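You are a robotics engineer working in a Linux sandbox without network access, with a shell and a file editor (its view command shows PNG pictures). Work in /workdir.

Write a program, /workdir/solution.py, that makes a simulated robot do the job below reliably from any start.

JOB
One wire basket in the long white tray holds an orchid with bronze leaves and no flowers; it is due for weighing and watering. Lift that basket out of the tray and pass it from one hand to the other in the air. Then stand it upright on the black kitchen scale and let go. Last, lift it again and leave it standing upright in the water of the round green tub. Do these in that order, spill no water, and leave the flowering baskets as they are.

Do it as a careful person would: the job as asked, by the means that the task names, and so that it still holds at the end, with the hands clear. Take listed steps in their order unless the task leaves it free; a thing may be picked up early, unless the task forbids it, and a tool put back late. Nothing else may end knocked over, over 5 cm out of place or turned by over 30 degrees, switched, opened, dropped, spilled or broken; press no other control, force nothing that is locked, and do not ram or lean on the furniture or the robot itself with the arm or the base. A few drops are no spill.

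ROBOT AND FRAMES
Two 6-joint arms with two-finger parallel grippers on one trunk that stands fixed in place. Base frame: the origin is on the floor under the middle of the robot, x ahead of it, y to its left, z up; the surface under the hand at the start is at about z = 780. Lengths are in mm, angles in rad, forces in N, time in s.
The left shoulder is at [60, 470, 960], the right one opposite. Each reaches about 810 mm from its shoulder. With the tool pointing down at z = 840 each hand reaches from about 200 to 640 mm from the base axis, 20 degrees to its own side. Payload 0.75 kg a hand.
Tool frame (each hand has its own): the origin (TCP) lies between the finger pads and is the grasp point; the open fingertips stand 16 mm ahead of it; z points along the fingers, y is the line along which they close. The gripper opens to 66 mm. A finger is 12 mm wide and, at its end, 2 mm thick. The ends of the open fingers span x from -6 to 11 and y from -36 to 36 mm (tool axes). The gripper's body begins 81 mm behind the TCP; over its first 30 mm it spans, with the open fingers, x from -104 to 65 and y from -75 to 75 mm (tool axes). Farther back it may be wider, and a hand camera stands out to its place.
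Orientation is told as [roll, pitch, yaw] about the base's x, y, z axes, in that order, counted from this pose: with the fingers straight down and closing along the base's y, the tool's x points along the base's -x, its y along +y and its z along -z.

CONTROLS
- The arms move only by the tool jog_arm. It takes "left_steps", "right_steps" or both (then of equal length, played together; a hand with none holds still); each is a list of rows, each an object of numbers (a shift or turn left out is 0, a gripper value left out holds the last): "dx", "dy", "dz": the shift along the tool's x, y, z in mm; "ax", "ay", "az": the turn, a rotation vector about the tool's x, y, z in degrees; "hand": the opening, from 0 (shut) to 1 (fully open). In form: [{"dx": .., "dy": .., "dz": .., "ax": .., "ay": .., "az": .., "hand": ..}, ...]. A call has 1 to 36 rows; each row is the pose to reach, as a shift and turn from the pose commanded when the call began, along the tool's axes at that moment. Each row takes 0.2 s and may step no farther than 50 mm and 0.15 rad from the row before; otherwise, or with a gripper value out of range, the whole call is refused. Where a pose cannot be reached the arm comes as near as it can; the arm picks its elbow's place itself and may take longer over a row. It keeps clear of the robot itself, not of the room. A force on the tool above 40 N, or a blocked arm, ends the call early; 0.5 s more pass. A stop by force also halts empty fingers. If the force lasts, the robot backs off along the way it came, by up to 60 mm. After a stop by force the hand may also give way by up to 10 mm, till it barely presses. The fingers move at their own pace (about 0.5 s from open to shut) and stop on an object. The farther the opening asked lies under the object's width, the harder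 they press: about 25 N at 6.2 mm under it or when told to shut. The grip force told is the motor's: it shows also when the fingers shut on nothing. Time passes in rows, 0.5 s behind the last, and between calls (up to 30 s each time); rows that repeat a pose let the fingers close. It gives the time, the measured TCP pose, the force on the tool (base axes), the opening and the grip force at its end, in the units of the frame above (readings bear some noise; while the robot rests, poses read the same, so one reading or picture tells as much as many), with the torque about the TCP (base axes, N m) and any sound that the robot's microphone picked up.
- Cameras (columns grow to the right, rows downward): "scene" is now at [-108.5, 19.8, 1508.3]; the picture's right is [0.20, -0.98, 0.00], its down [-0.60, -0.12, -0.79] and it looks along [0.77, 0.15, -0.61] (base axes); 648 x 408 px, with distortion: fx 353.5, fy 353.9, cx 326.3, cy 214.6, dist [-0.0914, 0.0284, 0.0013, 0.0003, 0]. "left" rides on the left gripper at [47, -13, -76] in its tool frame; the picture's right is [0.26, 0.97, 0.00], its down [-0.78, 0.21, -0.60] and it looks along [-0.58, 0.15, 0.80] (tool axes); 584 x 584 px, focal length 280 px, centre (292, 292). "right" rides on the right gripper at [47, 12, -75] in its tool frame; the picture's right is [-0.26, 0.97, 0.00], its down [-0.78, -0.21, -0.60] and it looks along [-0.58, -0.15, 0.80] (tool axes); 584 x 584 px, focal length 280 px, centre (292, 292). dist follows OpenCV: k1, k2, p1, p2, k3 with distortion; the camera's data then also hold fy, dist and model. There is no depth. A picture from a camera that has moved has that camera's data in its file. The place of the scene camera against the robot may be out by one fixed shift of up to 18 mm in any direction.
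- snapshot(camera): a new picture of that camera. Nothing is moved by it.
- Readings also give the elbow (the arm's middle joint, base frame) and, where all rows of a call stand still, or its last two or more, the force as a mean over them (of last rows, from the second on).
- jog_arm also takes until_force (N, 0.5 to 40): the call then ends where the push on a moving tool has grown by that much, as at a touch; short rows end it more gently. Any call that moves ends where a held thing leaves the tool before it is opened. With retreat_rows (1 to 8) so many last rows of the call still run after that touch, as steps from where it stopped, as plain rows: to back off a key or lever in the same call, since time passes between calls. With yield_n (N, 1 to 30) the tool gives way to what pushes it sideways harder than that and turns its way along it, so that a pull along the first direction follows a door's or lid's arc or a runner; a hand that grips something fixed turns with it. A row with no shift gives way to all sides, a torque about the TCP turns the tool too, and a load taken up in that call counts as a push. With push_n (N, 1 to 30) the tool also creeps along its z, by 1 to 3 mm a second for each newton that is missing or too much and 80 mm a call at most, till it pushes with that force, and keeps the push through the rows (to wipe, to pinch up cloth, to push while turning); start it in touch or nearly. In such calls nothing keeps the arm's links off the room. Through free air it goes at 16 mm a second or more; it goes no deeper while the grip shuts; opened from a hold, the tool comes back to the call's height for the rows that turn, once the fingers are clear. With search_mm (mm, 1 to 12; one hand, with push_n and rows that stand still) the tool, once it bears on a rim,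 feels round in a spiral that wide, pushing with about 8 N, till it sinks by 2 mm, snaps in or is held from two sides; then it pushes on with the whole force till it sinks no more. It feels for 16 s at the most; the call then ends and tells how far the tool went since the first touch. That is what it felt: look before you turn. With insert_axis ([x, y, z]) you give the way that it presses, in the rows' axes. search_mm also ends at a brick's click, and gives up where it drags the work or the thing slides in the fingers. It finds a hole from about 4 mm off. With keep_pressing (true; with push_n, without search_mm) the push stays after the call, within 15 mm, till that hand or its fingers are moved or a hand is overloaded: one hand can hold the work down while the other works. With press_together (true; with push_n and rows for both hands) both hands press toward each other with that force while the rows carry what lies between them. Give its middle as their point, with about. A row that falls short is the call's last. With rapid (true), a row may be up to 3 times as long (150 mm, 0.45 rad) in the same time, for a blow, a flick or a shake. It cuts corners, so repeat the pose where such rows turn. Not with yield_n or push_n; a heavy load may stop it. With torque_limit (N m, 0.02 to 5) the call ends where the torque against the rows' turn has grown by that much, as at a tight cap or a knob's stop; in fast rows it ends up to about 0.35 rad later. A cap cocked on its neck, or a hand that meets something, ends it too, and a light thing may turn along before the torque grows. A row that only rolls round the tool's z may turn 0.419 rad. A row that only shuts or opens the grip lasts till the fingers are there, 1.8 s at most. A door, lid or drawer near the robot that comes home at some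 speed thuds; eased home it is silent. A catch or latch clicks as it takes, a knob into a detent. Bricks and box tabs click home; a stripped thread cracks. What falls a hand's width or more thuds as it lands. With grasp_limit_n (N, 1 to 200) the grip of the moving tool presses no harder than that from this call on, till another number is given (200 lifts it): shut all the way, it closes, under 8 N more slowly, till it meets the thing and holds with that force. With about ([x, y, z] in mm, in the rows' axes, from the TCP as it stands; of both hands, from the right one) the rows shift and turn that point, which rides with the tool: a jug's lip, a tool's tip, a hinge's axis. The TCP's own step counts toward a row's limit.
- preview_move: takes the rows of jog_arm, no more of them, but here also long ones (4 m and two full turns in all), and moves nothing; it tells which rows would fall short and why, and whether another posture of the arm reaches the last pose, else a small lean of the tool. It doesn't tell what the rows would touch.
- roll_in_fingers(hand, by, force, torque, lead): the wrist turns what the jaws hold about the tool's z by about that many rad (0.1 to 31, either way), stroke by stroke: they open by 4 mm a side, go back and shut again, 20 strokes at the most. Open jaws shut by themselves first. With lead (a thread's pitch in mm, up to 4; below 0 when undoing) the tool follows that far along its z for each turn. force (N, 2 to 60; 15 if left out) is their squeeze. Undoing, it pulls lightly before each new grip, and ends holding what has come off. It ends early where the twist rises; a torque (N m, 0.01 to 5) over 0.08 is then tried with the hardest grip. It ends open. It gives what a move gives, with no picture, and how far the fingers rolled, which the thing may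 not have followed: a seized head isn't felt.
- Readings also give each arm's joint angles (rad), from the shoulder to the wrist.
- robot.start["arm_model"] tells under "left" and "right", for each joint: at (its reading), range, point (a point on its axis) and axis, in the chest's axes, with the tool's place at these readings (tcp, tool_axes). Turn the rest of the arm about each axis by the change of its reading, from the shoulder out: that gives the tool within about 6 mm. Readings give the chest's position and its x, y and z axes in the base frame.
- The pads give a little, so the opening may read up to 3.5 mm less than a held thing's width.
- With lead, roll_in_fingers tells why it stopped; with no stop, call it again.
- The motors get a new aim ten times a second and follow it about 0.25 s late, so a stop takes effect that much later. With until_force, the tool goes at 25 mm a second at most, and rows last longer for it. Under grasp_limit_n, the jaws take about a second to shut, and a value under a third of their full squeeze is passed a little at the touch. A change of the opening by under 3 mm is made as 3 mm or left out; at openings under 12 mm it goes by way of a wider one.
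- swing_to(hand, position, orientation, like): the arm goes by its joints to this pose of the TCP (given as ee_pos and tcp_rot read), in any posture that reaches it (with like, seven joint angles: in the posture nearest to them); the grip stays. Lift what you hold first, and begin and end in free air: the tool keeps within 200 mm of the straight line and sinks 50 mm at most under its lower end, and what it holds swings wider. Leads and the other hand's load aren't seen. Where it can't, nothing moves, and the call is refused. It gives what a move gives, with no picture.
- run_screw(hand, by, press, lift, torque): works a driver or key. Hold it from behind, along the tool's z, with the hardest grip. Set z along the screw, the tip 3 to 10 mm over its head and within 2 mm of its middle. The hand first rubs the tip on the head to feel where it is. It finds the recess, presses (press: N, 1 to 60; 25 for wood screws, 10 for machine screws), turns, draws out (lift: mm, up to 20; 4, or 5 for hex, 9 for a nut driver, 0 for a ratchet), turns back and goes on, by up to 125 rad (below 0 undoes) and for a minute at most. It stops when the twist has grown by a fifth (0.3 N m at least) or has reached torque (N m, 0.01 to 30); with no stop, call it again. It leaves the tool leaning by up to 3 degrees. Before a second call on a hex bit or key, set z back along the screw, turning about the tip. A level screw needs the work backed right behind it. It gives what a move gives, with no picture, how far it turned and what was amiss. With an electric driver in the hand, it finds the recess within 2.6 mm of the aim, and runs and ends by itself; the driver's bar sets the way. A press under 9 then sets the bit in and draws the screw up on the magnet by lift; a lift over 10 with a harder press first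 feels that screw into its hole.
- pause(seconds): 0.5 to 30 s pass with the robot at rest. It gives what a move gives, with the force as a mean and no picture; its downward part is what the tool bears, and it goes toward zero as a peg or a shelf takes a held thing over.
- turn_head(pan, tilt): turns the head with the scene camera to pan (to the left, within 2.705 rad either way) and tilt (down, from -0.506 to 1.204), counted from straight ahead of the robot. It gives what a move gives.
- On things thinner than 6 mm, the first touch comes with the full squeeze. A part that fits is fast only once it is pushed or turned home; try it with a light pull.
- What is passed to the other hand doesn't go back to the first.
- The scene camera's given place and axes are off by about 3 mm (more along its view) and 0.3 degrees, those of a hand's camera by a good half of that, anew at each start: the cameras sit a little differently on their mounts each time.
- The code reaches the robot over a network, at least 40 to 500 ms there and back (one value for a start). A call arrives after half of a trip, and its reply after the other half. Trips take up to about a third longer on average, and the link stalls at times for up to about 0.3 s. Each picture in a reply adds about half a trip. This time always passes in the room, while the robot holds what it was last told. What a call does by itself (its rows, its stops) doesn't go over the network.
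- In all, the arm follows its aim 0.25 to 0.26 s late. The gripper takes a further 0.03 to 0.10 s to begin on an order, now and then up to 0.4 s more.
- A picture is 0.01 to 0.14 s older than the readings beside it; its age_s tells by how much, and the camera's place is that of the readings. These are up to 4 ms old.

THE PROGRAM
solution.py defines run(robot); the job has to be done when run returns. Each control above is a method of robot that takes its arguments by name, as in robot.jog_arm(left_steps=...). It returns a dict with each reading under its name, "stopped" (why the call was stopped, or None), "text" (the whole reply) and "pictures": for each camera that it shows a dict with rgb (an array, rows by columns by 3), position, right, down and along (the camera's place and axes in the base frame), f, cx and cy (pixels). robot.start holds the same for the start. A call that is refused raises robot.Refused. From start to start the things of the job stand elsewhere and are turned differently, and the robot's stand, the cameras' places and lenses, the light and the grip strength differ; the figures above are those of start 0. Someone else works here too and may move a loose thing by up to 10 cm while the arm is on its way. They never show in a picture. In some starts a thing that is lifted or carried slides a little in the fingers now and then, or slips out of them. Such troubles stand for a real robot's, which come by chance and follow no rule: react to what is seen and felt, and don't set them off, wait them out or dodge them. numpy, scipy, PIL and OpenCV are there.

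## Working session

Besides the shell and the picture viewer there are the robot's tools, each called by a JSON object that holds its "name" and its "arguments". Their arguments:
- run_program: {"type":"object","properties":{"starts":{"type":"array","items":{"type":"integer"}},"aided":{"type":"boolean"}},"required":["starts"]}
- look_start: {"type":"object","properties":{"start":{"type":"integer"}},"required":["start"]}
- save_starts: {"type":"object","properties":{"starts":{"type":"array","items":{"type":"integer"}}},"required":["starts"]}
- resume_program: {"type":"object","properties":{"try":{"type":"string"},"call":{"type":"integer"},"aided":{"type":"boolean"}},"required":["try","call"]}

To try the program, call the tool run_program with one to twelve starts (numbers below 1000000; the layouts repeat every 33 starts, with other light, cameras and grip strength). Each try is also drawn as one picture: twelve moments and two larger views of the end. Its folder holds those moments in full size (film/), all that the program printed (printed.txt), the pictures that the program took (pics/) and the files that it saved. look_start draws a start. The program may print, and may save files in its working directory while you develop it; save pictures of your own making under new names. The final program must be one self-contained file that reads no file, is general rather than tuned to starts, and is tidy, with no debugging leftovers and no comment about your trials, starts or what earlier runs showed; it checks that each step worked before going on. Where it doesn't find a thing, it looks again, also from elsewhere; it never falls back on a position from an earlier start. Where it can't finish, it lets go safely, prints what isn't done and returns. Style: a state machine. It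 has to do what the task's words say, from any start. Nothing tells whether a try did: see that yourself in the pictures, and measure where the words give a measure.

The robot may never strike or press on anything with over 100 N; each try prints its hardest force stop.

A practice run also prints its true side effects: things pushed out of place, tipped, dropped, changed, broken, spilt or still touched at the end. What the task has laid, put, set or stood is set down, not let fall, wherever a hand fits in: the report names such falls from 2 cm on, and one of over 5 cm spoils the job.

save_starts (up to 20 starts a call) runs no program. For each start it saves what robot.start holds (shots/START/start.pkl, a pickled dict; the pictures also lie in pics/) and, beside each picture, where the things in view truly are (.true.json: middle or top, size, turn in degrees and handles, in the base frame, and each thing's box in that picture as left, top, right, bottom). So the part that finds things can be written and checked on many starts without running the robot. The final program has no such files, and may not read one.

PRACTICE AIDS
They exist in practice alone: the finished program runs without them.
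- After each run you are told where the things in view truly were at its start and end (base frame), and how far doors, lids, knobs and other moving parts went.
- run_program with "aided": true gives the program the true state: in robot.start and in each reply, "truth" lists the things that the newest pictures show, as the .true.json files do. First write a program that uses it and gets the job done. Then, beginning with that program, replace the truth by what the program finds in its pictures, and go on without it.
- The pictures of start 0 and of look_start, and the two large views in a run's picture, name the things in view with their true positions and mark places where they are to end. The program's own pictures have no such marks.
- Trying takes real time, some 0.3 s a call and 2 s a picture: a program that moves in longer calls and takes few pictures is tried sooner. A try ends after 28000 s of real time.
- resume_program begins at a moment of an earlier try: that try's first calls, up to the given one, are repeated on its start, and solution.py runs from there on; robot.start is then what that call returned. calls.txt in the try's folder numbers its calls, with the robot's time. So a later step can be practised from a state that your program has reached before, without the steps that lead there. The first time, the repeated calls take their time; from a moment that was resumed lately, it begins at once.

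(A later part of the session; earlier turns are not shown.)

View /workdir/v/z.png

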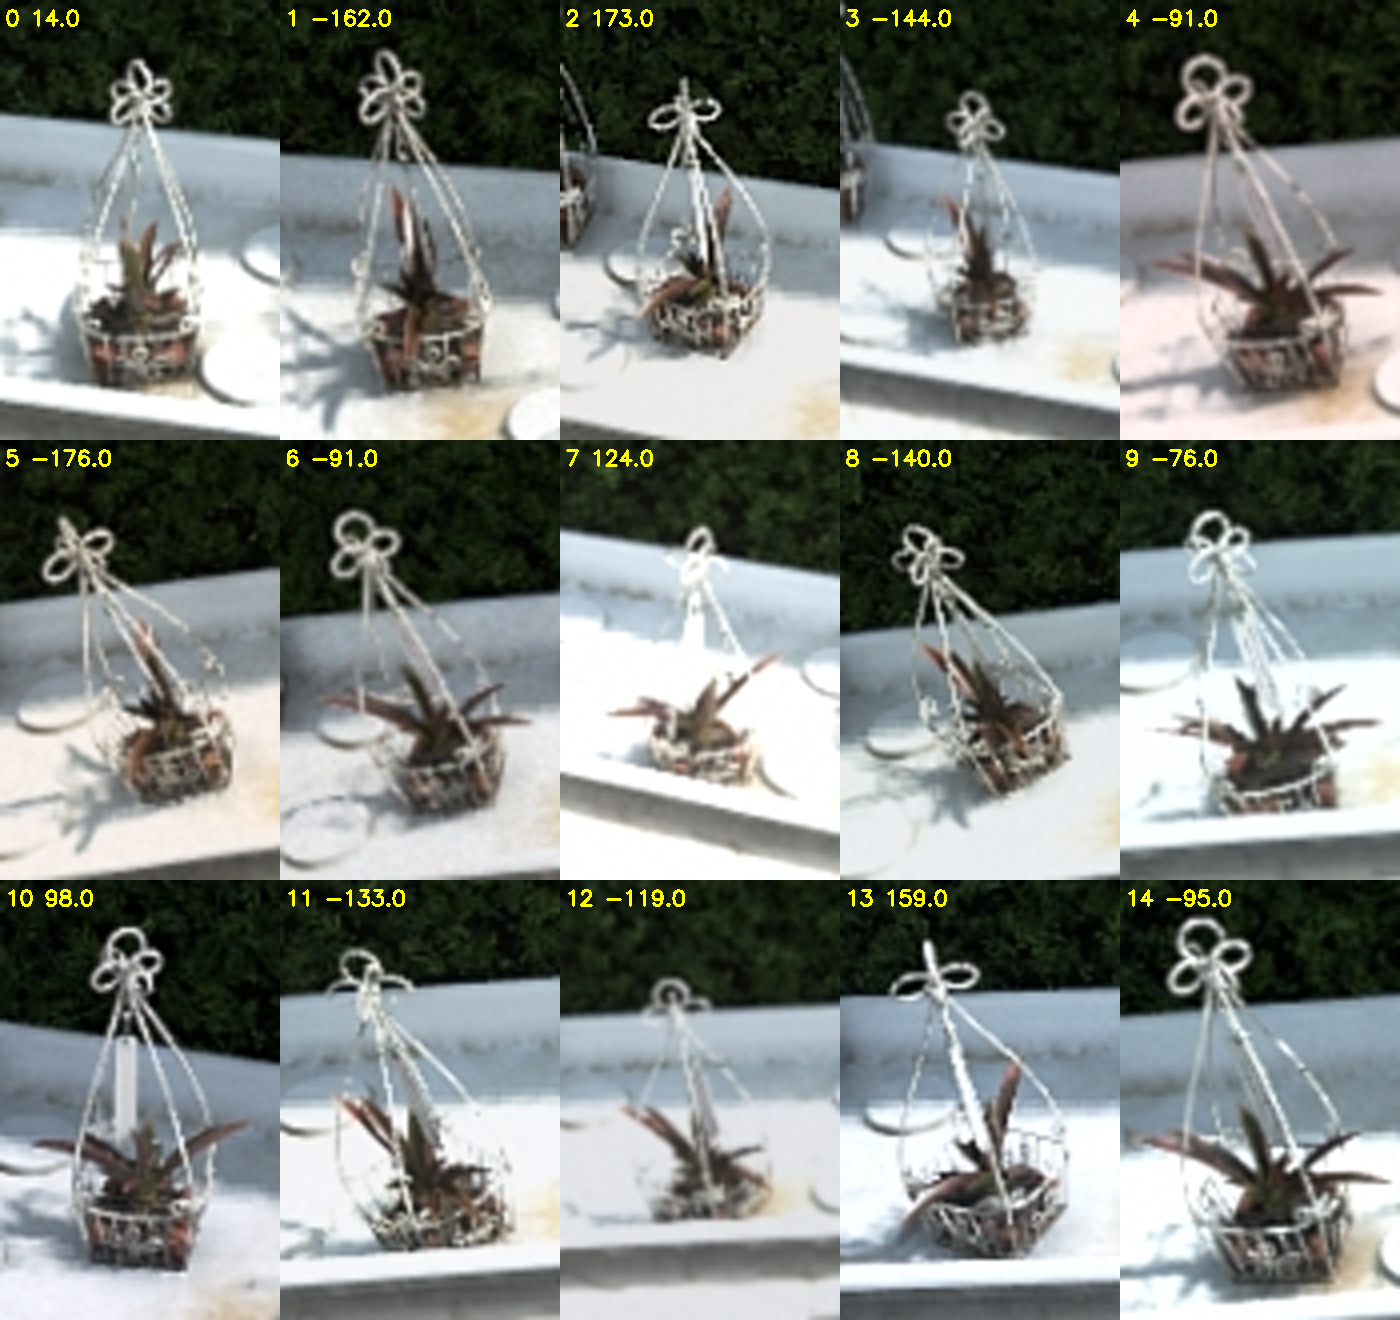

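```bash
cd /workdir; cat > kin.py <<'E'
import numpy as np
from scipy.spatial.transform import Rotation as Rot
R0=np.diag([-1.,1.,-1.])
def rpy2R(r): return Rot.from_euler('xyz',r).as_matrix()@R0
def R2rpy(R):
    import warnings
    with warnings.catch_warnings():
        warnings.simplefilter('ignore')
        return Rot.from_matrix(R@R0.T).as_euler('xyz')
def rv(v): return Rot.from_rotvec(v).as_matrix()
def vec(R): return Rot.from_matrix(R).as_rotvec()
def aim(head,dip,roll=0):
    """tool z at heading head (deg), dip below horizontal (deg), rolled about z"""
    return rv([0,0,np.radians(head)])@rv([0,np.radians(dip-90),0])@R0@rv([0,0,np.radians(roll)])
class Model:
    def __init__(s,start,side):
        m=start['arm_model'][side]
        s.at=np.array(m['at']);s.rng=np.array(m['range']);s.pt=np.array(m['point']);s.ax=np.array(m['axis'])
        s.tcp=np.array(m['tcp']);s.R=np.array(m['tool_axes']).T
        s.c=np.array(start['chest position'])
    def fk(s,q,full=False):
        R=np.eye(3);t=np.zeros(3);P=[];A=[]
        for i in range(7):
            P.append(R@s.pt[i]+t+s.c);A.append(R@s.ax[i])
            Ri=rv(s.ax[i]*(q[i]-s.at[i]))
            t=t+R@(s.pt[i]-Ri@s.pt[i]);R=R@Ri
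        p=R@s.tcp+t+s.c
        return (p,R@s.R,np.array(P),np.array(A)) if full else (p,R@s.R)
    def ik(s,p,R,q0):
        q=np.array(q0,float)
        for it in range(200):
            pp,RR,P,A=s.fk(q,True)
            e=np.r_[p-pp,200*vec(R@RR.T)]
            if np.linalg.norm(e)<.05:break
            J=np.vstack([np.cross(A,pp-P).T,200*A.T])
            d=J.T@np.linalg.solve(J@J.T+100*np.eye(6),e)
            q=np.clip(q+d*min(1,.3/np.abs(d).max()),s.rng[:,0],s.rng[:,1])
        return q,np.linalg.norm(e)
def pose(r,side): return np.array(r[side+'_ee_pos'],float),rpy2R(r[side+'_tcp_rot'])
def rows_to(p0,R0_,p1,R1,step=35,astep=.12,hand=None,hold=0):
    d=R0_.T@(np.array(p1)-p0);w=vec(R0_.T@R1)
    n=int(max(1,np.ceil(np.linalg.norm(d)/step),np.ceil(np.linalg.norm(w)/astep)))
    rows=[]
    for k in list(range(1,n+1))+[n]*hold:
        f=k/n;a=np.degrees(w*f)
        row=dict(dx=d[0]*f,dy=d[1]*f,dz=d[2]*f,ax=a[0],ay=a[1],az=a[2])
        row={k:float(v) for k,v in row.items()}
        if hand is not None: row['hand']=hand
        rows.append(row)
    return rows
def project(pic,P):
    P=np.atleast_2d(P)-np.array(pic['position'])
    x=P@np.array(pic['right']);y=P@np.array(pic['down']);z=P@np.array(pic['along'])
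    x=x/z;y=y/z
    if 'dist' in pic:
        k1,k2,p1,p2,k3=pic['dist'];r2=x*x+y*y;g=1+k1*r2+k2*r2*r2+k3*r2**3
        x,y=x*g+2*p1*x*y+p2*(r2+2*x*x),y*g+p1*(r2+2*y*y)+2*p2*x*y
    return np.c_[pic['f']*x+pic['cx'],pic.get('fy',pic['f'])*y+pic['cy']]
E
cat > /tmp/c.py <<'E'
import sys;sys.path.insert(0,'/workdir')
from kin import *
import pickle
np.set_printoptions(precision=2,suppress=True)
d=pickle.load(open('/workdir/shots/0/start.pkl','rb'))
L=Model(d,'left');Rm=Model(d,'right')
for b in ([757,221,1007],[802,364,1007],[670,284,1007],[739,204,1007],[775,264,1007]):
    b=np.array(b,float);h=np.degrees(np.arctan2(b[1]-470,b[0]-60))
    for dip in (0,15,30,45):
        for back in (0,200):
            R=aim(h,dip)
            q,e=L.ik(b-back*R[:,2],R,L.at)
            print(b,dip,back,q,round(e,1))
E
python3 /tmp/c.py
```

```text
[ 757.  221. 1007.] 0 0 [ 0.34  0.83  0.    1.12  0.   -0.38 -0.  ] 0.0
[ 757.  221. 1007.] 0 200 [ 0.34  0.28  0.    2.13  3.05  0.84 -3.05] 19.0
[ 757.  221. 1007.] 15 0 [ 0.34  0.79  0.    1.01  0.01  0.03 -0.01] 0.0
[ 757.  221. 1007.] 15 200 [ 0.34  0.1   0.    1.96  0.   -0.23 -0.  ] 0.0
[ 757.  221. 1007.] 30 0 [ 0.34  0.87  0.    0.71  0.    0.52 -0.  ] 0.0
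[ 757.  221. 1007.] 30 200 [ 0.34  0.13  0.    1.59  0.    0.38 -0.  ] 0.0
[ 757.  221. 1007.] 45 0 [ 0.34  1.15  0.    0.05  0.    1.14 -0.  ] 20.6
[ 757.  221. 1007.] 45 200 [ 0.34  0.38  0.    0.94  0.    1.03 -0.  ] 0.0
[ 802.  364. 1007.] 0 0 [ 0.14  0.87  0.    1.05 -0.   -0.34 -0.  ] 0.0
[ 802.  364. 1007.] 0 200 [ 0.14  0.3   0.    2.1   3.05  0.83 -3.05] 18.7
[ 802.  364. 1007.] 15 0 [ 0.14  0.84  0.    0.93  0.01  0.07 -0.01] 0.0
[ 802.  364. 1007.] 15 200 [ 0.14  0.13  0.    1.92  0.   -0.22 -0.  ] 0.0
[ 802.  364. 1007.] 30 0 [ 0.14  0.94  0.    0.58  0.    0.58 -0.  ] 0.0
[ 802.  364. 1007.] 30 200 [ 0.14  0.16  0.    1.55  0.    0.39 -0.  ] 0.0
[ 802.  364. 1007.] 45 0 [ 0.14  1.01  0.    0.33  0.    0.99 -0.  ] 28.6
[ 802.  364. 1007.] 45 200 [ 0.14  0.43  0.    0.87  0.    1.06 -0.  ] 0.0
[ 670.  284. 1007.] 0 0 [ 0.3   0.52  0.    1.71  0.   -0.66 -0.  ] 0.0
[ 670.  284. 1007.] 0 200 [ 0.29  0.04  0.    2.52  3.05  0.98 -3.05] 21.5
[ 670.  284. 1007.] 15 0 [ 0.3   0.45  0.    1.64  0.   -0.25 -0.  ] 0.0
[ 670.  284. 1007.] 15 200 [ 0.3  -0.21  0.    2.33  0.   -0.28 -0.  ] 0.0
[ 670.  284. 1007.] 30 0 [ 0.3   0.44  0.    1.47  0.    0.19 -0.  ] 0.0
[ 670.  284. 1007.] 30 200 [ 0.3  -0.2   0.    1.97  0.    0.33 -0.  ] 0.0
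[ 670.  284. 1007.] 45 0 [ 0.3   0.52  0.    1.2   0.    0.64 -0.  ] 0.0
[ 670.  284. 1007.] 45 200 [ 0.3  -0.01  0.    1.48  0.    0.88 -0.  ] 0.0
[ 739.  204. 1007.] 0 0 [ 0.37  0.79  0.    1.2  -0.   -0.42 -0.  ] 0.0
[ 739.  204. 1007.] 0 200 [ 0.37  0.26  0.    2.18  3.05  0.86 -3.05] 19.3
[ 739.  204. 1007.] 15 0 [ 0.37  0.75  0.    1.1   0.07 -0.01 -0.07] 0.1
[ 739.  204. 1007.] 15 200 [ 0.37  0.07  0.    2.    0.   -0.24 -0.  ] 0.0
[ 739.  204. 1007.] 30 0 [ 0.37  0.8   0.    0.83  0.    0.46 -0.  ] 0.0
[ 739.  204. 1007.] 30 200 [ 0.37  0.09  0.    1.63  0.    0.37 -0.  ] 0.0
[ 739.  204. 1007.] 45 0 [ 0.37  1.11  0.    0.11  0.    1.13 -0.  ] 12.6
[ 739.  204. 1007.] 45 200 [ 0.37  0.33  0.    1.02  0.    1.01 -0.  ] 0.0
[ 775.  264. 1007.] 0 0 [ 0.28  0.85  0.    1.09 -0.   -0.36 -0.  ] 0.0
[ 775.  264. 1007.] 0 200 [ 0.28  0.29  0.    2.12  3.05  0.83 -3.05] 18.8
[ 775.  264. 1007.] 15 0 [ 0.28  0.81  0.    0.98  0.01  0.04 -0.01] 0.0
[ 775.  264. 1007.] 15 200 [ 0.28  0.11  0.    1.95  0.   -0.23 -0.  ] 0.0
[ 775.  264. 1007.] 30 0 [ 0.28  0.89  0.    0.66  0.    0.54 -0.  ] 0.0
[ 775.  264. 1007.] 30 200 [ 0.28  0.14  0.    1.57  0.    0.38 -0.  ] 0.0
[ 775.  264. 1007.] 45 0 [ 0.28  1.16  0.    0.03  0.    1.14 -0.  ] 23.7
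[ 775.  264. 1007.] 45 200 [ 0.28  0.4   0.    0.91  0.    1.04 -0.  ] 0.0
```

```bash
cd /workdir; cat > solution.py <<'E'
import sys;sys.path.insert(0,'/workdir')
import pickle
import numpy as np
from kin import *
np.set_printoptions(precision=2,suppress=True)
def run(robot):
    r=robot.start
    log=[]
    b=np.array([t for t in r['truth'] if t['name'].startswith('bronze')][0]['centre'],float)
    b[2]=1007
    h0=np.degrees(np.arctan2(b[1]-470,b[0]-60))
    def go(p,R,n=2):
        nonlocal r
        for i in range(n):
            p0,Ra=pose(r,'left')
            r=robot.jog_arm(left_steps=rows_to(p0,Ra,p,R,hold=1))
            p1,R1=pose(r,'left')
            print('t',r['time'],'err',p1-p,np.degrees(vec(R1@R.T)),r['stopped'],r['left_contact_force'],list(r['pictures']))
    for dh,dip,back,up in [(0,45,180,30),(0,45,110,-20),(25,45,110,-20),(-25,45,110,-20),(-25,30,60,0),(0,30,60,0),(25,30,60,0),(0,15,60,0),(0,60,110,-60)]:
        R=aim(h0+dh,dip)
        u=np.array([np.cos(np.radians(h0+dh)),np.sin(np.radians(h0+dh)),0])
        go(b-back*u+[0,0,up],R)
        s=robot.snapshot(camera='left')
        log.append(s)
    print(r['text'])
    print(s['text'])
    pickle.dump(log,open('log.pkl','wb'))
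E
```

```text
(no output)
```

{"name": "run_program", "arguments": {"starts": [0], "aided": true}}

```text
start 0: the program ran to its end; ended at 37 s after 27 calls; force stops 0; side effects: none; picture: runs/002_start0/film.png
truly, at the start (base frame, mm): bronze wing basket middle [757.0, 221.0, 914.0], turned 14.0 degrees; kitchen scale pan top [428.0, 20.0, 798.0], turned -90.0 degrees; soak tub top [530.0, -200.0, 784.0], turned -90.0 degrees; kitchen scale tare button middle [324.0, -35.0, 799.0], slid to -0.0 (shut 0.0, open 2.0); kitchen scale middle [410.0, 20.0, 789.0], turned -90.0 degrees; soaking tub middle [530.0, -200.0, 831.0], turned -90.0 degrees; feed meter key middle [580.0, 24.0, 797.0], slid to -0.0 (shut 0.0, open 2.0)
truly, at the end (base frame, mm): bronze wing basket middle [757.0, 221.0, 914.0], turned 14.0 degrees; kitchen scale pan top [428.0, 20.0, 798.0], turned -90.0 degrees; soak tub top [530.0, -200.0, 784.0], turned -90.0 degrees; bronze wing label middle [766.0, 227.0, 928.0], turned to -0.0 degrees (shut -35.0, open 50.0); bronze wing orchid middle [761.0, 222.0, 849.0], turned 14.0 degrees; feed meter middle [580.0, 86.0, 788.0], turned -90.0 degrees; lava crumb middle [854.0, 116.0, 787.0], turned -90.0 degrees; kitchen scale tare button middle [324.0, -35.0, 799.0], slid to -0.0 (shut 0.0, open 2.0); lava crumb middle [869.0, 102.0, 787.0], turned -20.0 degrees; plant tray middle [836.0, 456.0, 808.0], turned -90.0 degrees; feed meter key middle [580.0, 24.0, 797.0], slid to -0.0 (shut 0.0, open 2.0); kitchen scale middle [410.0, 20.0, 789.0], turned -90.0 degrees; rose skirt label middle [760.0, 621.0, 930.0], turned to -0.0 degrees (shut -35.0, open 50.0); soaking tub middle [530.0, -200.0, 831.0], turned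 -90.0 degrees; red velvet label middle [982.0, 542.0, 930.0], turned to -0.1 degrees (shut -35.0, open 50.0); lava stone middle [720.0, 640.0, 829.0], turned 85.0 degrees
truly, parts that move: kitchen scale tare button slides from 0 (shut) to 2 (open) mm: -0 at the start, -0 to -0 on the way, -0 at the end; feed meter key slides from 0 (shut) to 2 (open) mm: -0 at the start, -0 to -0 on the way, -0 at the end; bronze wing label turns from -35 (shut) to 50 (open) degrees: -0 at the start, -0 to -0 on the way, -0 at the end; rose skirt label turns from -35 (shut) to 50 (open) degrees: -0 at the start, -0 to -0 on the way, -0 at the end; long orchid leaf turns from -60 (shut) to 70 (open) degrees: -0 at the start, -0 to -0 on the way, -0 at the end; long orchid leaf turns from -60 (shut) to 70 (open) degrees: -0 at the start, -0 to -0 on the way, -0 at the end; long orchid leaf turns from -60 (shut) to 70 (open) degrees: 0 at the start, 0 to 0 on the way, 0 at the end; long orchid leaf turns from -60 (shut) to 70 (open) degrees: -0 at the start, -0 to -0 on the way, -0 at the end
t 4.0 err [-3.09  1.94 -6.3 ] [1.11 0.78 0.2 ] None [-14.5, 7.1, -2.1] []
t 5.3 err [-0.09 -2.06  1.2 ] [ 0.12 -0.14 -0.29] None [-16.1, 3.5, -4.3] []
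t 7.5 err [1.29 0.29 0.7 ] [ 0.05 -0.11 -0.26] None [-19.3, 6.0, -2.7] []
t 8.8 err [1.79 0.39 1.  ] [-0.34 -0.1   0.18] None [-5.0, 2.9, 2.1] []
t 11.3 err [-0.38  0.84 -1.  ] [ 0.14 -0.19  0.17] None [-20.4, 14.0, -4.2] []
t 12.8 err [ 1.22 -0.26  0.3 ] [0.18 0.21 0.25] None [-2.3, 1.0, 2.1] []
t 16.1 err [-0.96 -1.22 -0.4 ] [-0.19 -0.42 -0.1 ] None [-24.2, 2.5, -3.4] []
t 17.3 err [-0.36 -0.52  0.  ] [-0.27  0.13 -0.32] None [-24.0, 3.3, -4.1] []
t 19.7 err [-0.32  2.73 -2.4 ] [0.34 0.64 0.14] None [-22.3, 3.5, -1.9] []
t 20.9 err [ 1.08 -0.27  0.1 ] [ 0.19 -0.17  0.07] None [-9.7, 1.5, 1.3] []
t 23.4 err [  2.8   -0.99 -22.3 ] [0.69 1.59 0.15] None [24.2, -8.2, -1.2] []
t 24.7 err [-0.8  -2.79  1.4 ] [-0.41 -0.14 -0.53] None [19.9, -7.1, -2.1] []
t 27.1 err [-2.06  3.58 21.6 ] [-0.62 -1.55  0.13] None [-20.3, 13.0, -2.9] []
t 28.4 err [0.54 0.18 1.4 ] [ 0.15 -0.09  0.29] None [-21.1, 13.7, -2.6] []
t 31.5 err [  1.2   -5.09 -22.7 ] [ 2.8   1.28 -0.63] None [20.5, -11.1, -3.6] []
t 32.8 err [ 0.1  -0.19  0.3 ] [ 3.44 -1.27 -0.42] None [19.2, -11.7, -2.7] []
t 34.5 err [ 47.09 -16.71  60.4 ] [-12.03 -43.52  -1.84] None [16.9, -12.3, -2.4] []
t 36.1 err [25.09 -7.21 28.9 ] [ -8.67 -24.19  -1.  ] None [-2.4, 1.1, -8.1] []
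time: 36.1
left_ee_pos: [678.5, 250.8, 975.9]
left_tcp_rot: [0.006, -0.972, -0.365]
left_contact_force: [-2.4, 1.1, -8.1]
left_wrist_torque: [0.03, -0.44, -0.06]
left_finger_gap: 66.0
left_gripper_force: 0.1
left_joint angles: [0.333, 0.548, 0.0, 1.351, -3.065, -0.272, 3.049]
left_elbow: [256.1, 401.9, 1185.0]
left hand out of reach, approached as far as the arm can: row 4 (row 4: joint 4, 6 at its end (1 is at the shoulder); short by 12.0 mm and 0.122 rad)
right_ee_pos: [268.3, -111.3, 1084.1]
right_tcp_rot: [-0.009, 0.003, 0.0]
right_contact_force: [1.4, 2.2, 0.9]
right_wrist_torque: [-0.14, 0.11, 0.01]
right_finger_gap: 66.0
right_gripper_force: 0.1
right_joint angles: [1.045, 0.206, 0.0, 1.223, 0.0, 1.723, 1.044]
right_elbow: [120.1, -366.0, 1241.0]
left joints allow a turn about the tool's z of: [6.109, 0.0]
chest position: [-0.0, -0.0, 960.0]
chest axes: [[1.0, 0.0, 0.0], [0.0, 1.0, 0.0], [0.0, 0.0, 1.0]]
head pan, tilt: [0.197, 0.661]
taken
```

```bash
cd /workdir; ls -R runs/002_start0 | head -60; cat runs/002_start0/calls.txt | cut -c1-200 | head -8; cat > /tmp/d.py <<'E'
import sys;sys.path.insert(0,'/workdir')
from kin import *
import pickle,cv2
log=pickle.load(open('runs/002_start0/log.pkl','rb'))
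ims=[]
for s in log:
    p=s['pictures']['left'];im=p['rgb'][:,:,::-1].copy()
    for P in ([757,221,1007],[757,221,1043],[757,221,784]):
        u=project(p,np.array(P,float))[0];cv2.circle(im,(int(u[0]),int(u[1])),3,(0,0,255),-1)
    ims.append(im)
print(log[0].keys()); print(log[0]['truth'][:3])
cv2.imwrite('v/a.png',np.vstack([np.hstack(ims[0:3]),np.hstack(ims[3:6])]))
E
python3 /tmp/d.py
```

```text
runs/002_start0:
calls.txt
film
film.png
log.pkl
pics
printed.txt
solution.py

runs/002_start0/film:
00_0s.png
01_5s.png
02_5s.png
03_11s.png
04_17s.png
05_17s.png
06_23s.png
07_23s.png
08_29s.png
09_34s.png
10_34s.png
11_37s.png

runs/002_start0/pics:
000_left.json
000_left.png
000_right.json
000_right.png
000_scene.json
000_scene.png
004_left.json
004_left.png
007_left.json
007_left.png
011_left.json
011_left.png
015_left.json
015_left.png
018_left.json
018_left.png
022_left.json
022_left.png
025_left.json
025_left.png
029_left.json
029_left.png
033_left.json
033_left.png
1 4.0 s jog_arm
2 5.3 s jog_arm
3 5.7 s snapshot
4 7.5 s jog_arm
5 8.8 s jog_arm
6 9.2 s snapshot
7 11.3 s jog_arm
8 12.8 s jog_arm
dict_keys(['stopped', 'text', 'taken', 'truth', 'pictures'])
[{'name': 'bronze wing basket', 'centre': [757.0, 221.0, 914.0], 'size': [104.0, 104.0, 259.0], 'yaw': 14.0, 'tilt': 0, 'foot_top_z': [784.0, 1043.0], 'handles': [[766.0, 220.0, 1007.0]]}, {'name': 'kitchen scale pan', 'top': [428.0, 20.0, 798.0], 'size': [146.0, 140.0], 'yaw': -90.0}, {'name': 'soak tub', 'top': [530.0, -200.0, 784.0], 'size': [126.0, 126.0], 'yaw': -90.0}]
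```

View /workdir/v/a.png

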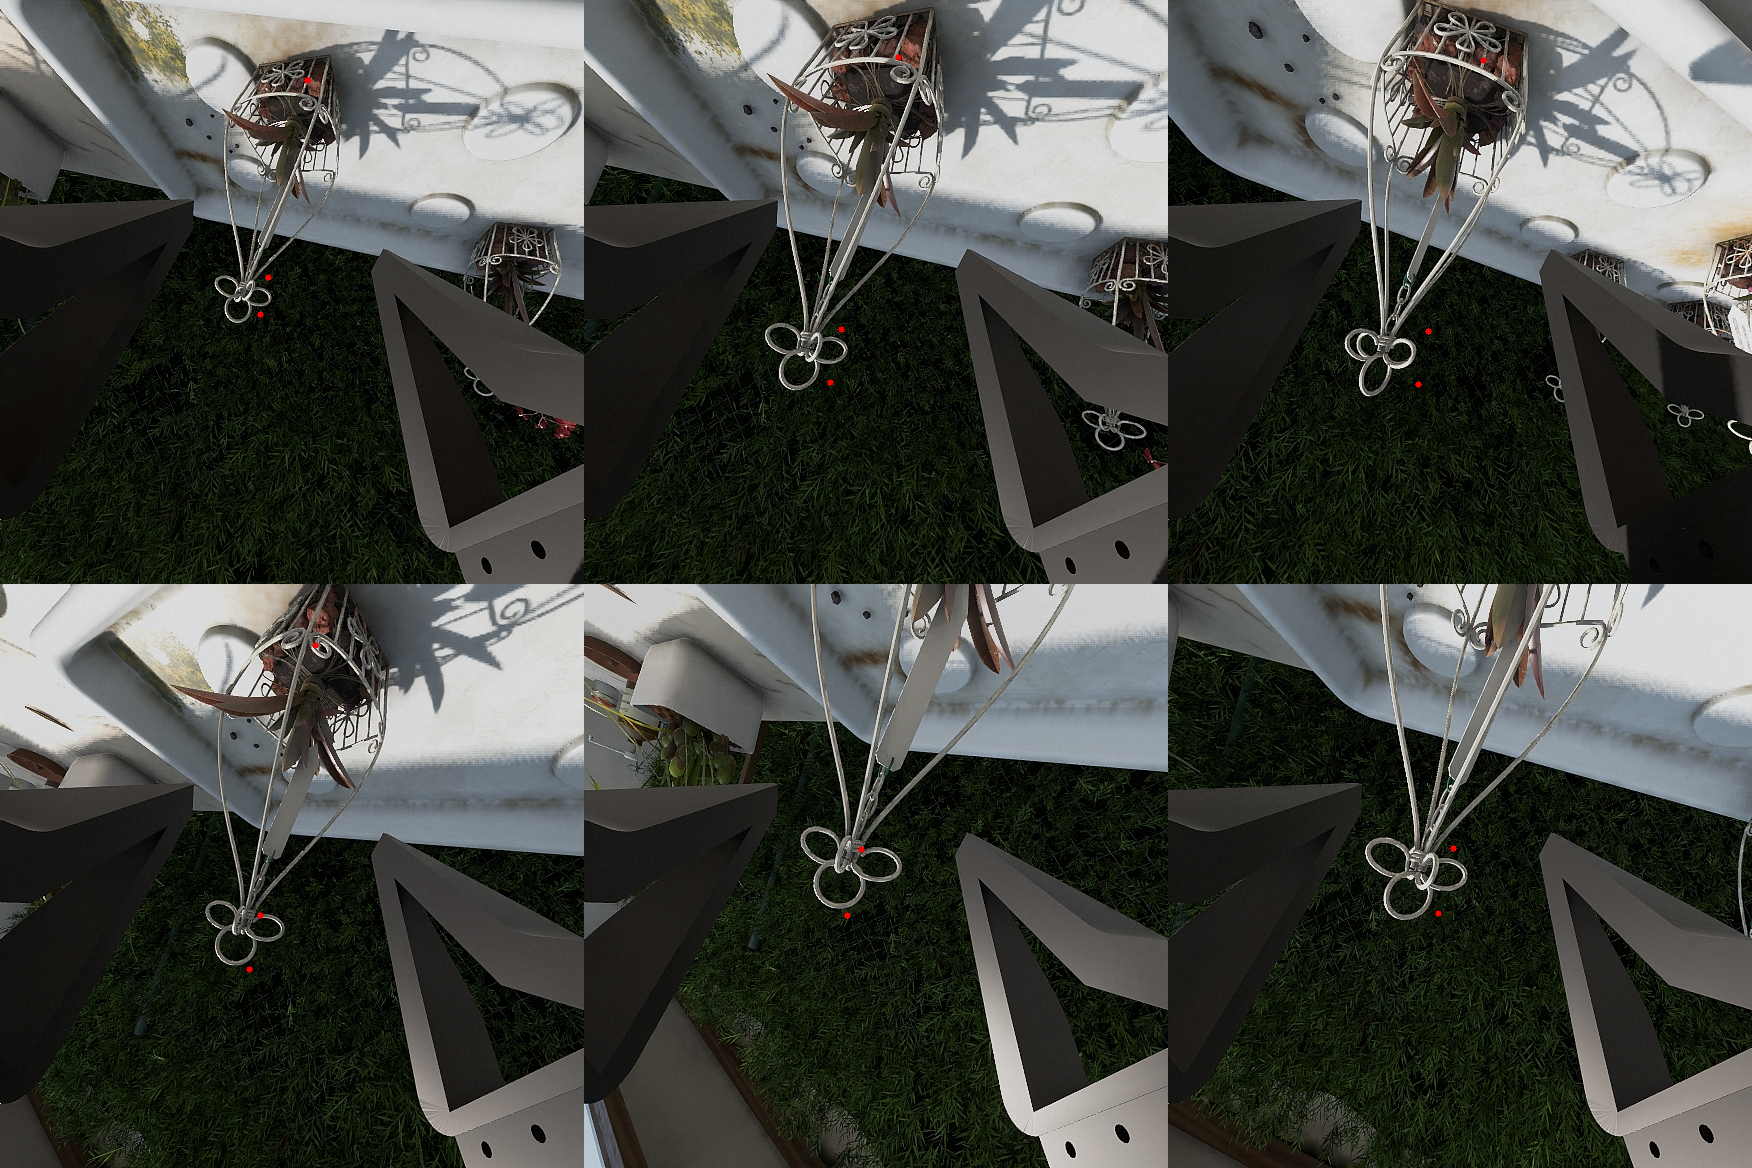

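```bash
cd /workdir; cat > /tmp/d.py <<'E'
import sys;sys.path.insert(0,'/workdir')
from kin import *
import pickle,cv2
log=pickle.load(open('runs/002_start0/log.pkl','rb'))
ims=[]
for s in log[1:]:
    p=s['pictures']['left'];im=p['rgb'][:,:,::-1].copy()
    u=project(p,np.array([757,221,1007.]))[0].astype(int)+[-25,5]
    im=cv2.copyMakeBorder(im,100,100,100,100,0)
    c=im[u[1]+100-75:u[1]+100+75,u[0]+100-75:u[0]+100+75]
    ims.append(cv2.resize(c[::-1,::-1],None,fx=3,fy=3,interpolation=cv2.INTER_CUBIC))
cv2.imwrite('v/a.png',np.vstack([np.hstack(ims[0:4]),np.hstack(ims[4:8])]))
E
python3 /tmp/d.py
```

```text
(no output)
```

View /workdir/v/a.png

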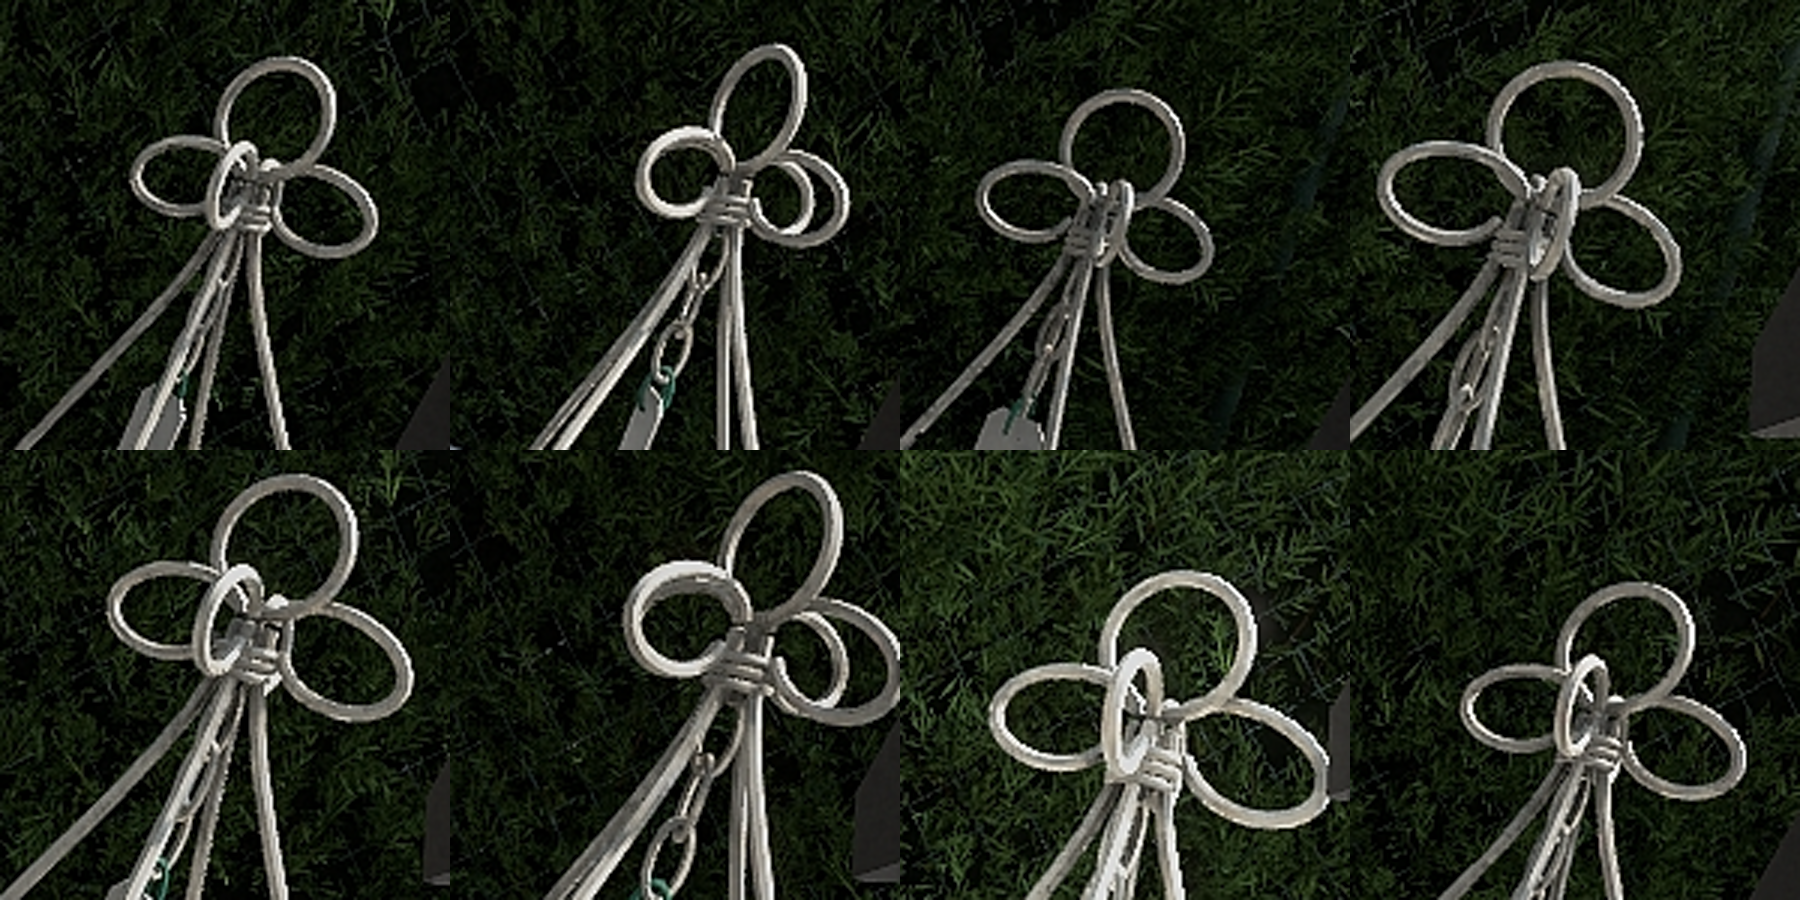

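View /workdir/runs/002_start0/film.png

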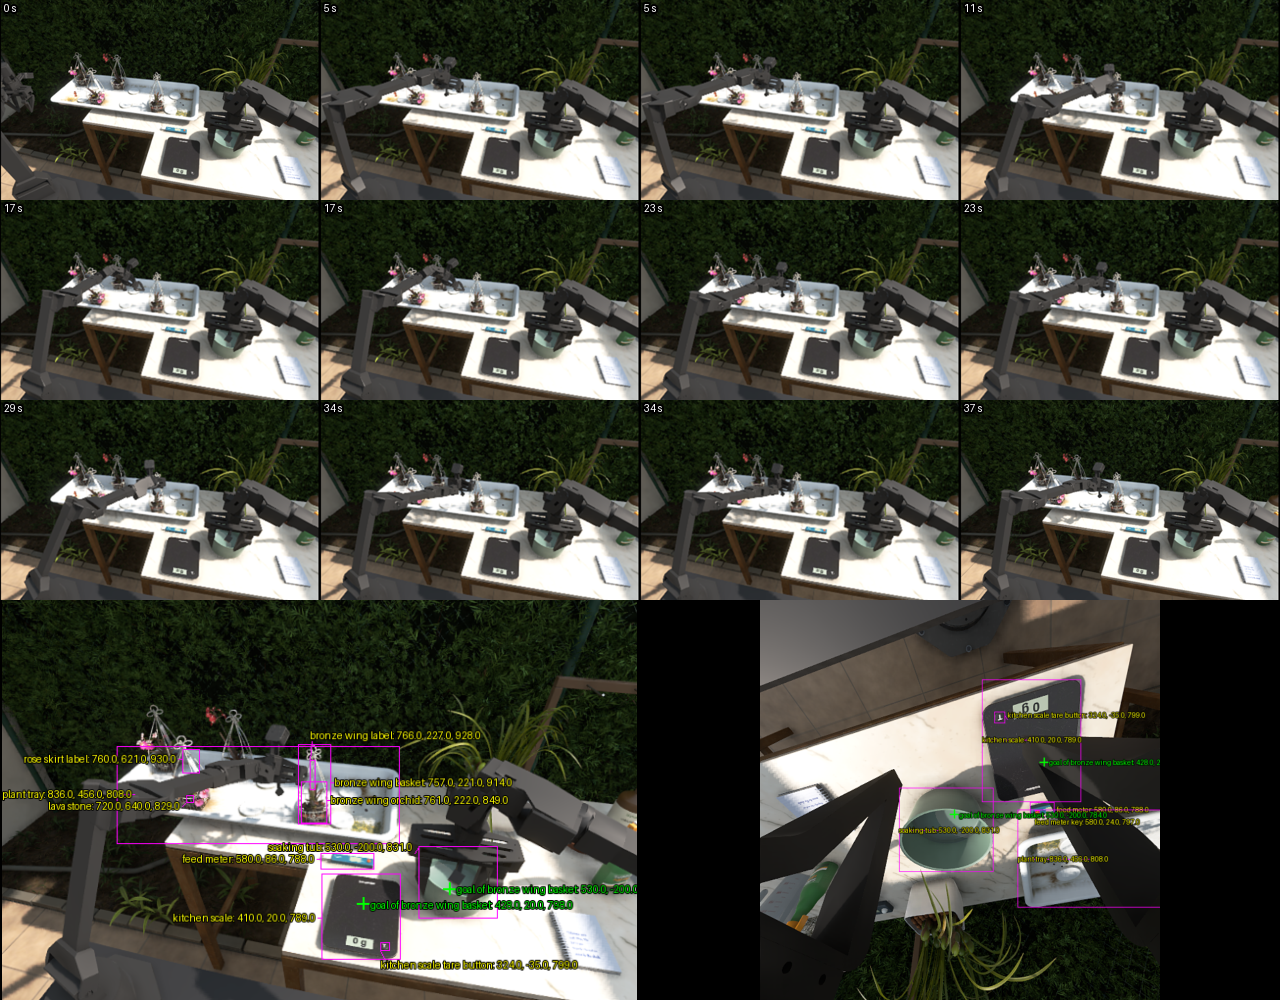

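```bash
cd /workdir; cat > solution.py <<'E'
import sys;sys.path.insert(0,'/workdir')
import pickle
import numpy as np
from kin import *
np.set_printoptions(precision=2,suppress=True)
def run(robot):
    r=robot.start
    log=[]
    b=np.array([t for t in r['truth'] if t['name'].startswith('bronze')][0]['centre'],float)
    b[2]=1007
    h0=np.degrees(np.arctan2(b[1]-470,b[0]-60))
    def go(p,R,n=1):
        nonlocal r
        for i in range(n):
            p0,Ra=pose(r,'left')
            r=robot.jog_arm(left_steps=rows_to(p0,Ra,p,R,hold=1))
    for dh,dip,back,up in [(0,50,130,10),(0,50,100,-40),(25,50,100,-40),(-25,50,100,-40),(-25,45,55,-10),(0,45,55,-10),(25,45,55,-10)]:
        R=aim(h0+dh,dip)
        u=np.array([np.cos(np.radians(h0+dh)),np.sin(np.radians(h0+dh)),0])
        go(b-back*u+[0,0,up],R)
        s=robot.snapshot(camera='left')
        s['r']=r
        log.append(s)
    pickle.dump(log,open('log.pkl','wb'))
E
```

```text
(no output)
```

{"name": "run_program", "arguments": {"starts": [7,9,16], "aided": true}}

```text
start 7: the program ran to its end; ended at 14 s after 14 calls; force stops 0; side effects: none; picture: runs/003_start7/film.png
truly, at the start (base frame, mm): bronze wing basket middle [677.0, 227.0, 914.0], turned 124.0 degrees; kitchen scale pan top [378.0, 20.0, 798.0], turned -90.0 degrees; soak tub top [480.0, -200.0, 784.0], turned -90.0 degrees; kitchen scale tare button middle [274.0, -35.0, 799.0], slid to -0.0 (shut 0.0, open 2.0); soaking tub middle [480.0, -200.0, 831.0], turned -90.0 degrees; kitchen scale middle [360.0, 20.0, 789.0], turned -90.0 degrees; feed meter middle [530.0, 86.0, 788.0], turned -90.0 degrees; long orchid leaf middle [657.0, -294.0, 927.0], turned to -0.0 degrees (shut -60.0, open 70.0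); long orchid leaf middle [689.0, -261.0, 938.0], turned to 0.0 degrees (shut -60.0, open 70.0); long orchid leaf middle [708.0, -280.0, 945.0], turned to 0.0 degrees (shut -60.0, open 70.0); long orchid leaf middle [747.0, -189.0, 1049.0], turned to -0.0 degrees (shut -60.0, open 70.0); long orchid leaf middle [725.0, -246.0, 938.0], turned to 0.0 degrees (shut -60.0, open 70.0); lava stone middle [668.0, 667.0, 829.0], turned -105.0 degrees; rose skirt label middle [710.0, 621.0, 930.0], turned to -0.0 degrees (shut -35.0, open 50.0); long orchid leaf middle [726.0, -289.0, 943.0], turned to 0.1 degrees (shut -60.0, open 70.0); lava stone middle [670.0, 640.0, 829.0], turned 85.0 degrees
truly, at the end (base frame, mm): bronze wing basket middle [677.0, 227.0, 914.0], turned 124.0 degrees; kitchen scale pan top [378.0, 20.0, 798.0], turned -90.0 degrees; soak tub top [480.0, -200.0, 784.0], turned -90.0 degrees; bronze wing label middle [668.0, 234.0, 928.0], turned to -0.0 degrees (shut -35.0, open 50.0); bronze wing orchid middle [675.0, 230.0, 849.0], turned 124.0 degrees; kitchen scale tare button middle [274.0, -35.0, 799.0], slid to -0.0 (shut 0.0, open 2.0); soaking tub middle [480.0, -200.0, 831.0], turned -90.0 degrees; kitchen scale middle [360.0, 20.0, 789.0], turned -90.0 degrees; feed meter middle [530.0, 86.0, 788.0], turned -90.0 degrees; lava crumb middle [804.0, 116.0, 787.0], turned -90.0 degrees; lava crumb middle [772.0, 54.0, 788.0], turned 120.0 degrees; lava crumb middle [796.0, 75.0, 787.0], turned 50.0 degrees; lava crumb middle [819.0, 102.0, 787.0], turned -20.0 degrees; plant tray middle [786.0, 456.0, 808.0], turned -90.0 degrees; long orchid leaf middle [657.0, -294.0, 927.0], turned to -0.0 degrees (shut -60.0, open 70.0); long orchid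 leaf middle [689.0, -261.0, 938.0], turned to 0.0 degrees (shut -60.0, open 70.0)
truly, parts that move: kitchen scale tare button slides from 0 (shut) to 2 (open) mm: -0 at the start, -0 to -0 on the way, -0 at the end; long orchid leaf turns from -60 (shut) to 70 (open) degrees: -0 at the start, -0 to -0 on the way, -0 at the end; long orchid leaf turns from -60 (shut) to 70 (open) degrees: 0 at the start, 0 to 0 on the way, 0 at the end; long orchid leaf turns from -60 (shut) to 70 (open) degrees: 0 at the start, 0 to 0 on the way, 0 at the end; long orchid leaf turns from -60 (shut) to 70 (open) degrees: -0 at the start, -0 to -0 on the way, -0 at the end; long orchid leaf turns from -60 (shut) to 70 (open) degrees: 0 at the start, 0 to 0 on the way, 0 at the end; rose skirt label turns from -35 (shut) to 50 (open) degrees: -0 at the start, -0 to -0 on the way, -0 at the end; long orchid leaf turns from -60 (shut) to 70 (open) degrees: 0.1 at the start, 0.1 to 0.1 on the way, 0.1 at the end

start 9: the program ran to its end; ended at 19 s after 14 calls; force stops 0; side effects: none; picture: runs/003_start9/film.png
truly, at the start (base frame, mm): bronze wing basket middle [670.0, 284.0, 914.0], turned -76.0 degrees; kitchen scale pan top [378.0, 20.0, 798.0], turned -90.0 degrees; soak tub top [480.0, -200.0, 784.0], turned -90.0 degrees; kitchen scale tare button middle [274.0, -35.0, 799.0], slid to -0.0 (shut 0.0, open 2.0); soaking tub middle [480.0, -200.0, 831.0], turned -90.0 degrees; kitchen scale middle [360.0, 20.0, 789.0], turned -90.0 degrees; long orchid leaf middle [657.0, -294.0, 927.0], turned to -0.0 degrees (shut -60.0, open 70.0); feed meter middle [530.0, 85.0, 788.0], turned -90.0 degrees; long orchid leaf middle [689.0, -261.0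, 938.0], turned to 0.0 degrees (shut -60.0, open 70.0); lava stone middle [668.0, 667.0, 829.0], turned -105.0 degrees; long orchid leaf middle [747.0, -189.0, 1049.0], turned to -0.0 degrees (shut -60.0, open 70.0); long orchid leaf middle [708.0, -280.0, 945.0], turned to 0.0 degrees (shut -60.0, open 70.0); lava stone middle [670.0, 640.0, 829.0], turned 85.0 degrees; lava stone middle [666.0, 614.0, 827.0], turned -79.0 degrees; long orchid leaf middle [725.0, -246.0, 938.0], turned to 0.0 degrees (shut -60.0, open 70.0); rose skirt label middle [710.0, 621.0, 930.0], turned to -0.0 degrees (shut -35.0, open 50.0)
truly, at the end (base frame, mm): bronze wing basket middle [670.0, 284.0, 914.0], turned -76.0 degrees; kitchen scale pan top [378.0, 20.0, 798.0], turned -90.0 degrees; soak tub top [480.0, -200.0, 784.0], turned -90.0 degrees; bronze wing label middle [676.0, 275.0, 928.0], turned to -0.0 degrees (shut -35.0, open 50.0); bronze wing orchid middle [671.0, 280.0, 849.0], turned -76.0 degrees; kitchen scale tare button middle [274.0, -35.0, 799.0], slid to -0.0 (shut 0.0, open 2.0); soaking tub middle [480.0, -200.0, 831.0], turned -90.0 degrees; kitchen scale middle [360.0, 20.0, 789.0], turned -90.0 degrees; feed meter middle [530.0, 85.0, 788.0], turned -90.0 degrees; plant tray middle [786.0, 456.0, 808.0], turned -90.0 degrees; lava crumb middle [804.0, 116.0, 787.0], turned -90.0 degrees; lava crumb middle [819.0, 102.0, 787.0], turned -20.0 degrees; rose skirt label middle [710.0, 621.0, 930.0], turned to -0.0 degrees (shut -35.0, open 50.0); long orchid leaf middle [657.0, -294.0, 927.0], turned to -0.0 degrees (shut -60.0, open 70.0); lava stone middle [699.0, 613.0, 830.0], turned 155.0 degrees; long orchid leaf middle [689.0, -261.0, 938.0], turned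 to 0.0 degrees (shut -60.0, open 70.0)
truly, parts that move: kitchen scale tare button slides from 0 (shut) to 2 (open) mm: -0 at the start, -0 to -0 on the way, -0 at the end; long orchid leaf turns from -60 (shut) to 70 (open) degrees: -0 at the start, -0 to -0 on the way, -0 at the end; long orchid leaf turns from -60 (shut) to 70 (open) degrees: 0 at the start, 0 to 0 on the way, 0 at the end; long orchid leaf turns from -60 (shut) to 70 (open) degrees: -0 at the start, -0 to -0 on the way, -0 at the end; long orchid leaf turns from -60 (shut) to 70 (open) degrees: 0 at the start, 0 to 0 on the way, 0 at the end; long orchid leaf turns from -60 (shut) to 70 (open) degrees: 0 at the start, 0 to 0 on the way, 0 at the end; rose skirt label turns from -35 (shut) to 50 (open) degrees: -0 at the start, -0 to -0 on the way, -0 at the end; bronze wing label turns from -35 (shut) to 50 (open) degrees: -0 at the start, -0 to -0 on the way, -0 at the end

start 16: the program ran to its end; ended at 15 s after 14 calls; force stops 0; side effects: none; picture: runs/003_start16/film.png
truly, at the start (base frame, mm): bronze wing basket middle [724.0, 293.0, 914.0], turned 169.0 degrees; kitchen scale pan top [378.0, 70.0, 798.0], turned -90.0 degrees; soak tub top [480.0, -150.0, 784.0], turned -90.0 degrees; soaking tub middle [480.0, -150.0, 831.0], turned -90.0 degrees; kitchen scale tare button middle [274.0, 15.0, 799.0], slid to -0.0 (shut 0.0, open 2.0); kitchen scale middle [360.0, 70.0, 789.0], turned -90.0 degrees; long orchid leaf middle [657.0, -244.0, 927.0], turned to -0.0 degrees (shut -60.0, open 70.0); long orchid leaf middle [689.0, -211.0, 938.0], turned to 0.0 degrees (shut -60.0, open 70.0); feed meter middle [530.0, 135.0, 788.0], turned -90.0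 degrees; long orchid leaf middle [708.0, -230.0, 945.0], turned to 0.0 degrees (shut -60.0, open 70.0); long orchid leaf middle [725.0, -196.0, 938.0], turned to 0.0 degrees (shut -60.0, open 70.0); long orchid leaf middle [747.0, -139.0, 1049.0], turned to -0.0 degrees (shut -60.0, open 70.0); spiral notebook middle [380.0, -447.0, 787.0], turned -90.0 degrees; long orchid leaf middle [726.0, -239.0, 943.0], turned to 0.1 degrees (shut -60.0, open 70.0); dead leaf middle [669.0, -253.0, 782.0], turned 25.0 degrees; long orchid leaf middle [779.0, -150.0, 1000.0], turned to 0.0 degrees (shut -60.0, open 70.0)
truly, at the end (base frame, mm): bronze wing basket middle [724.0, 293.0, 914.0], turned 169.0 degrees; kitchen scale pan top [378.0, 70.0, 798.0], turned -90.0 degrees; soak tub top [480.0, -150.0, 784.0], turned -90.0 degrees; bronze wing label middle [713.0, 291.0, 928.0], turned to -0.0 degrees (shut -35.0, open 50.0); bronze wing orchid middle [720.0, 294.0, 849.0], turned 169.0 degrees; soaking tub middle [480.0, -150.0, 831.0], turned -90.0 degrees; kitchen scale tare button middle [274.0, 15.0, 799.0], slid to -0.0 (shut 0.0, open 2.0); kitchen scale middle [360.0, 70.0, 789.0], turned -90.0 degrees; feed meter middle [530.0, 135.0, 788.0], turned -90.0 degrees; lava crumb middle [772.0, 104.0, 788.0], turned 120.0 degrees; plant tray middle [786.0, 506.0, 808.0], turned -90.0 degrees; long orchid leaf middle [657.0, -244.0, 927.0], turned to -0.0 degrees (shut -60.0, open 70.0); long orchid leaf middle [689.0, -211.0, 938.0], turned to 0.0 degrees (shut -60.0, open 70.0); long orchid leaf middle [812.0, -92.0, 1033.0], turned to -0.0 degrees (shut -60.0, open 70.0); long orchid leaf middle [802.0, -104.0, 998.0], turned to -0.0 degrees (shut -60.0, open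 70.0); long orchid leaf middle [708.0, -230.0, 945.0], turned to 0.0 degrees (shut -60.0, open 70.0)
truly, parts that move: kitchen scale tare button slides from 0 (shut) to 2 (open) mm: -0 at the start, -0 to -0 on the way, -0 at the end; long orchid leaf turns from -60 (shut) to 70 (open) degrees: -0 at the start, -0 to -0 on the way, -0 at the end; long orchid leaf turns from -60 (shut) to 70 (open) degrees: 0 at the start, 0 to 0 on the way, 0 at the end; long orchid leaf turns from -60 (shut) to 70 (open) degrees: 0 at the start, 0 to 0 on the way, 0 at the end; long orchid leaf turns from -60 (shut) to 70 (open) degrees: 0 at the start, 0 to 0 on the way, 0 at the end; long orchid leaf turns from -60 (shut) to 70 (open) degrees: -0 at the start, -0 to -0 on the way, -0 at the end; long orchid leaf turns from -60 (shut) to 70 (open) degrees: 0.1 at the start, 0.1 to 0.1 on the way, 0.1 at the end; long orchid leaf turns from -60 (shut) to 70 (open) degrees: 0 at the start, 0 to 0 on the way, 0 at the end
```

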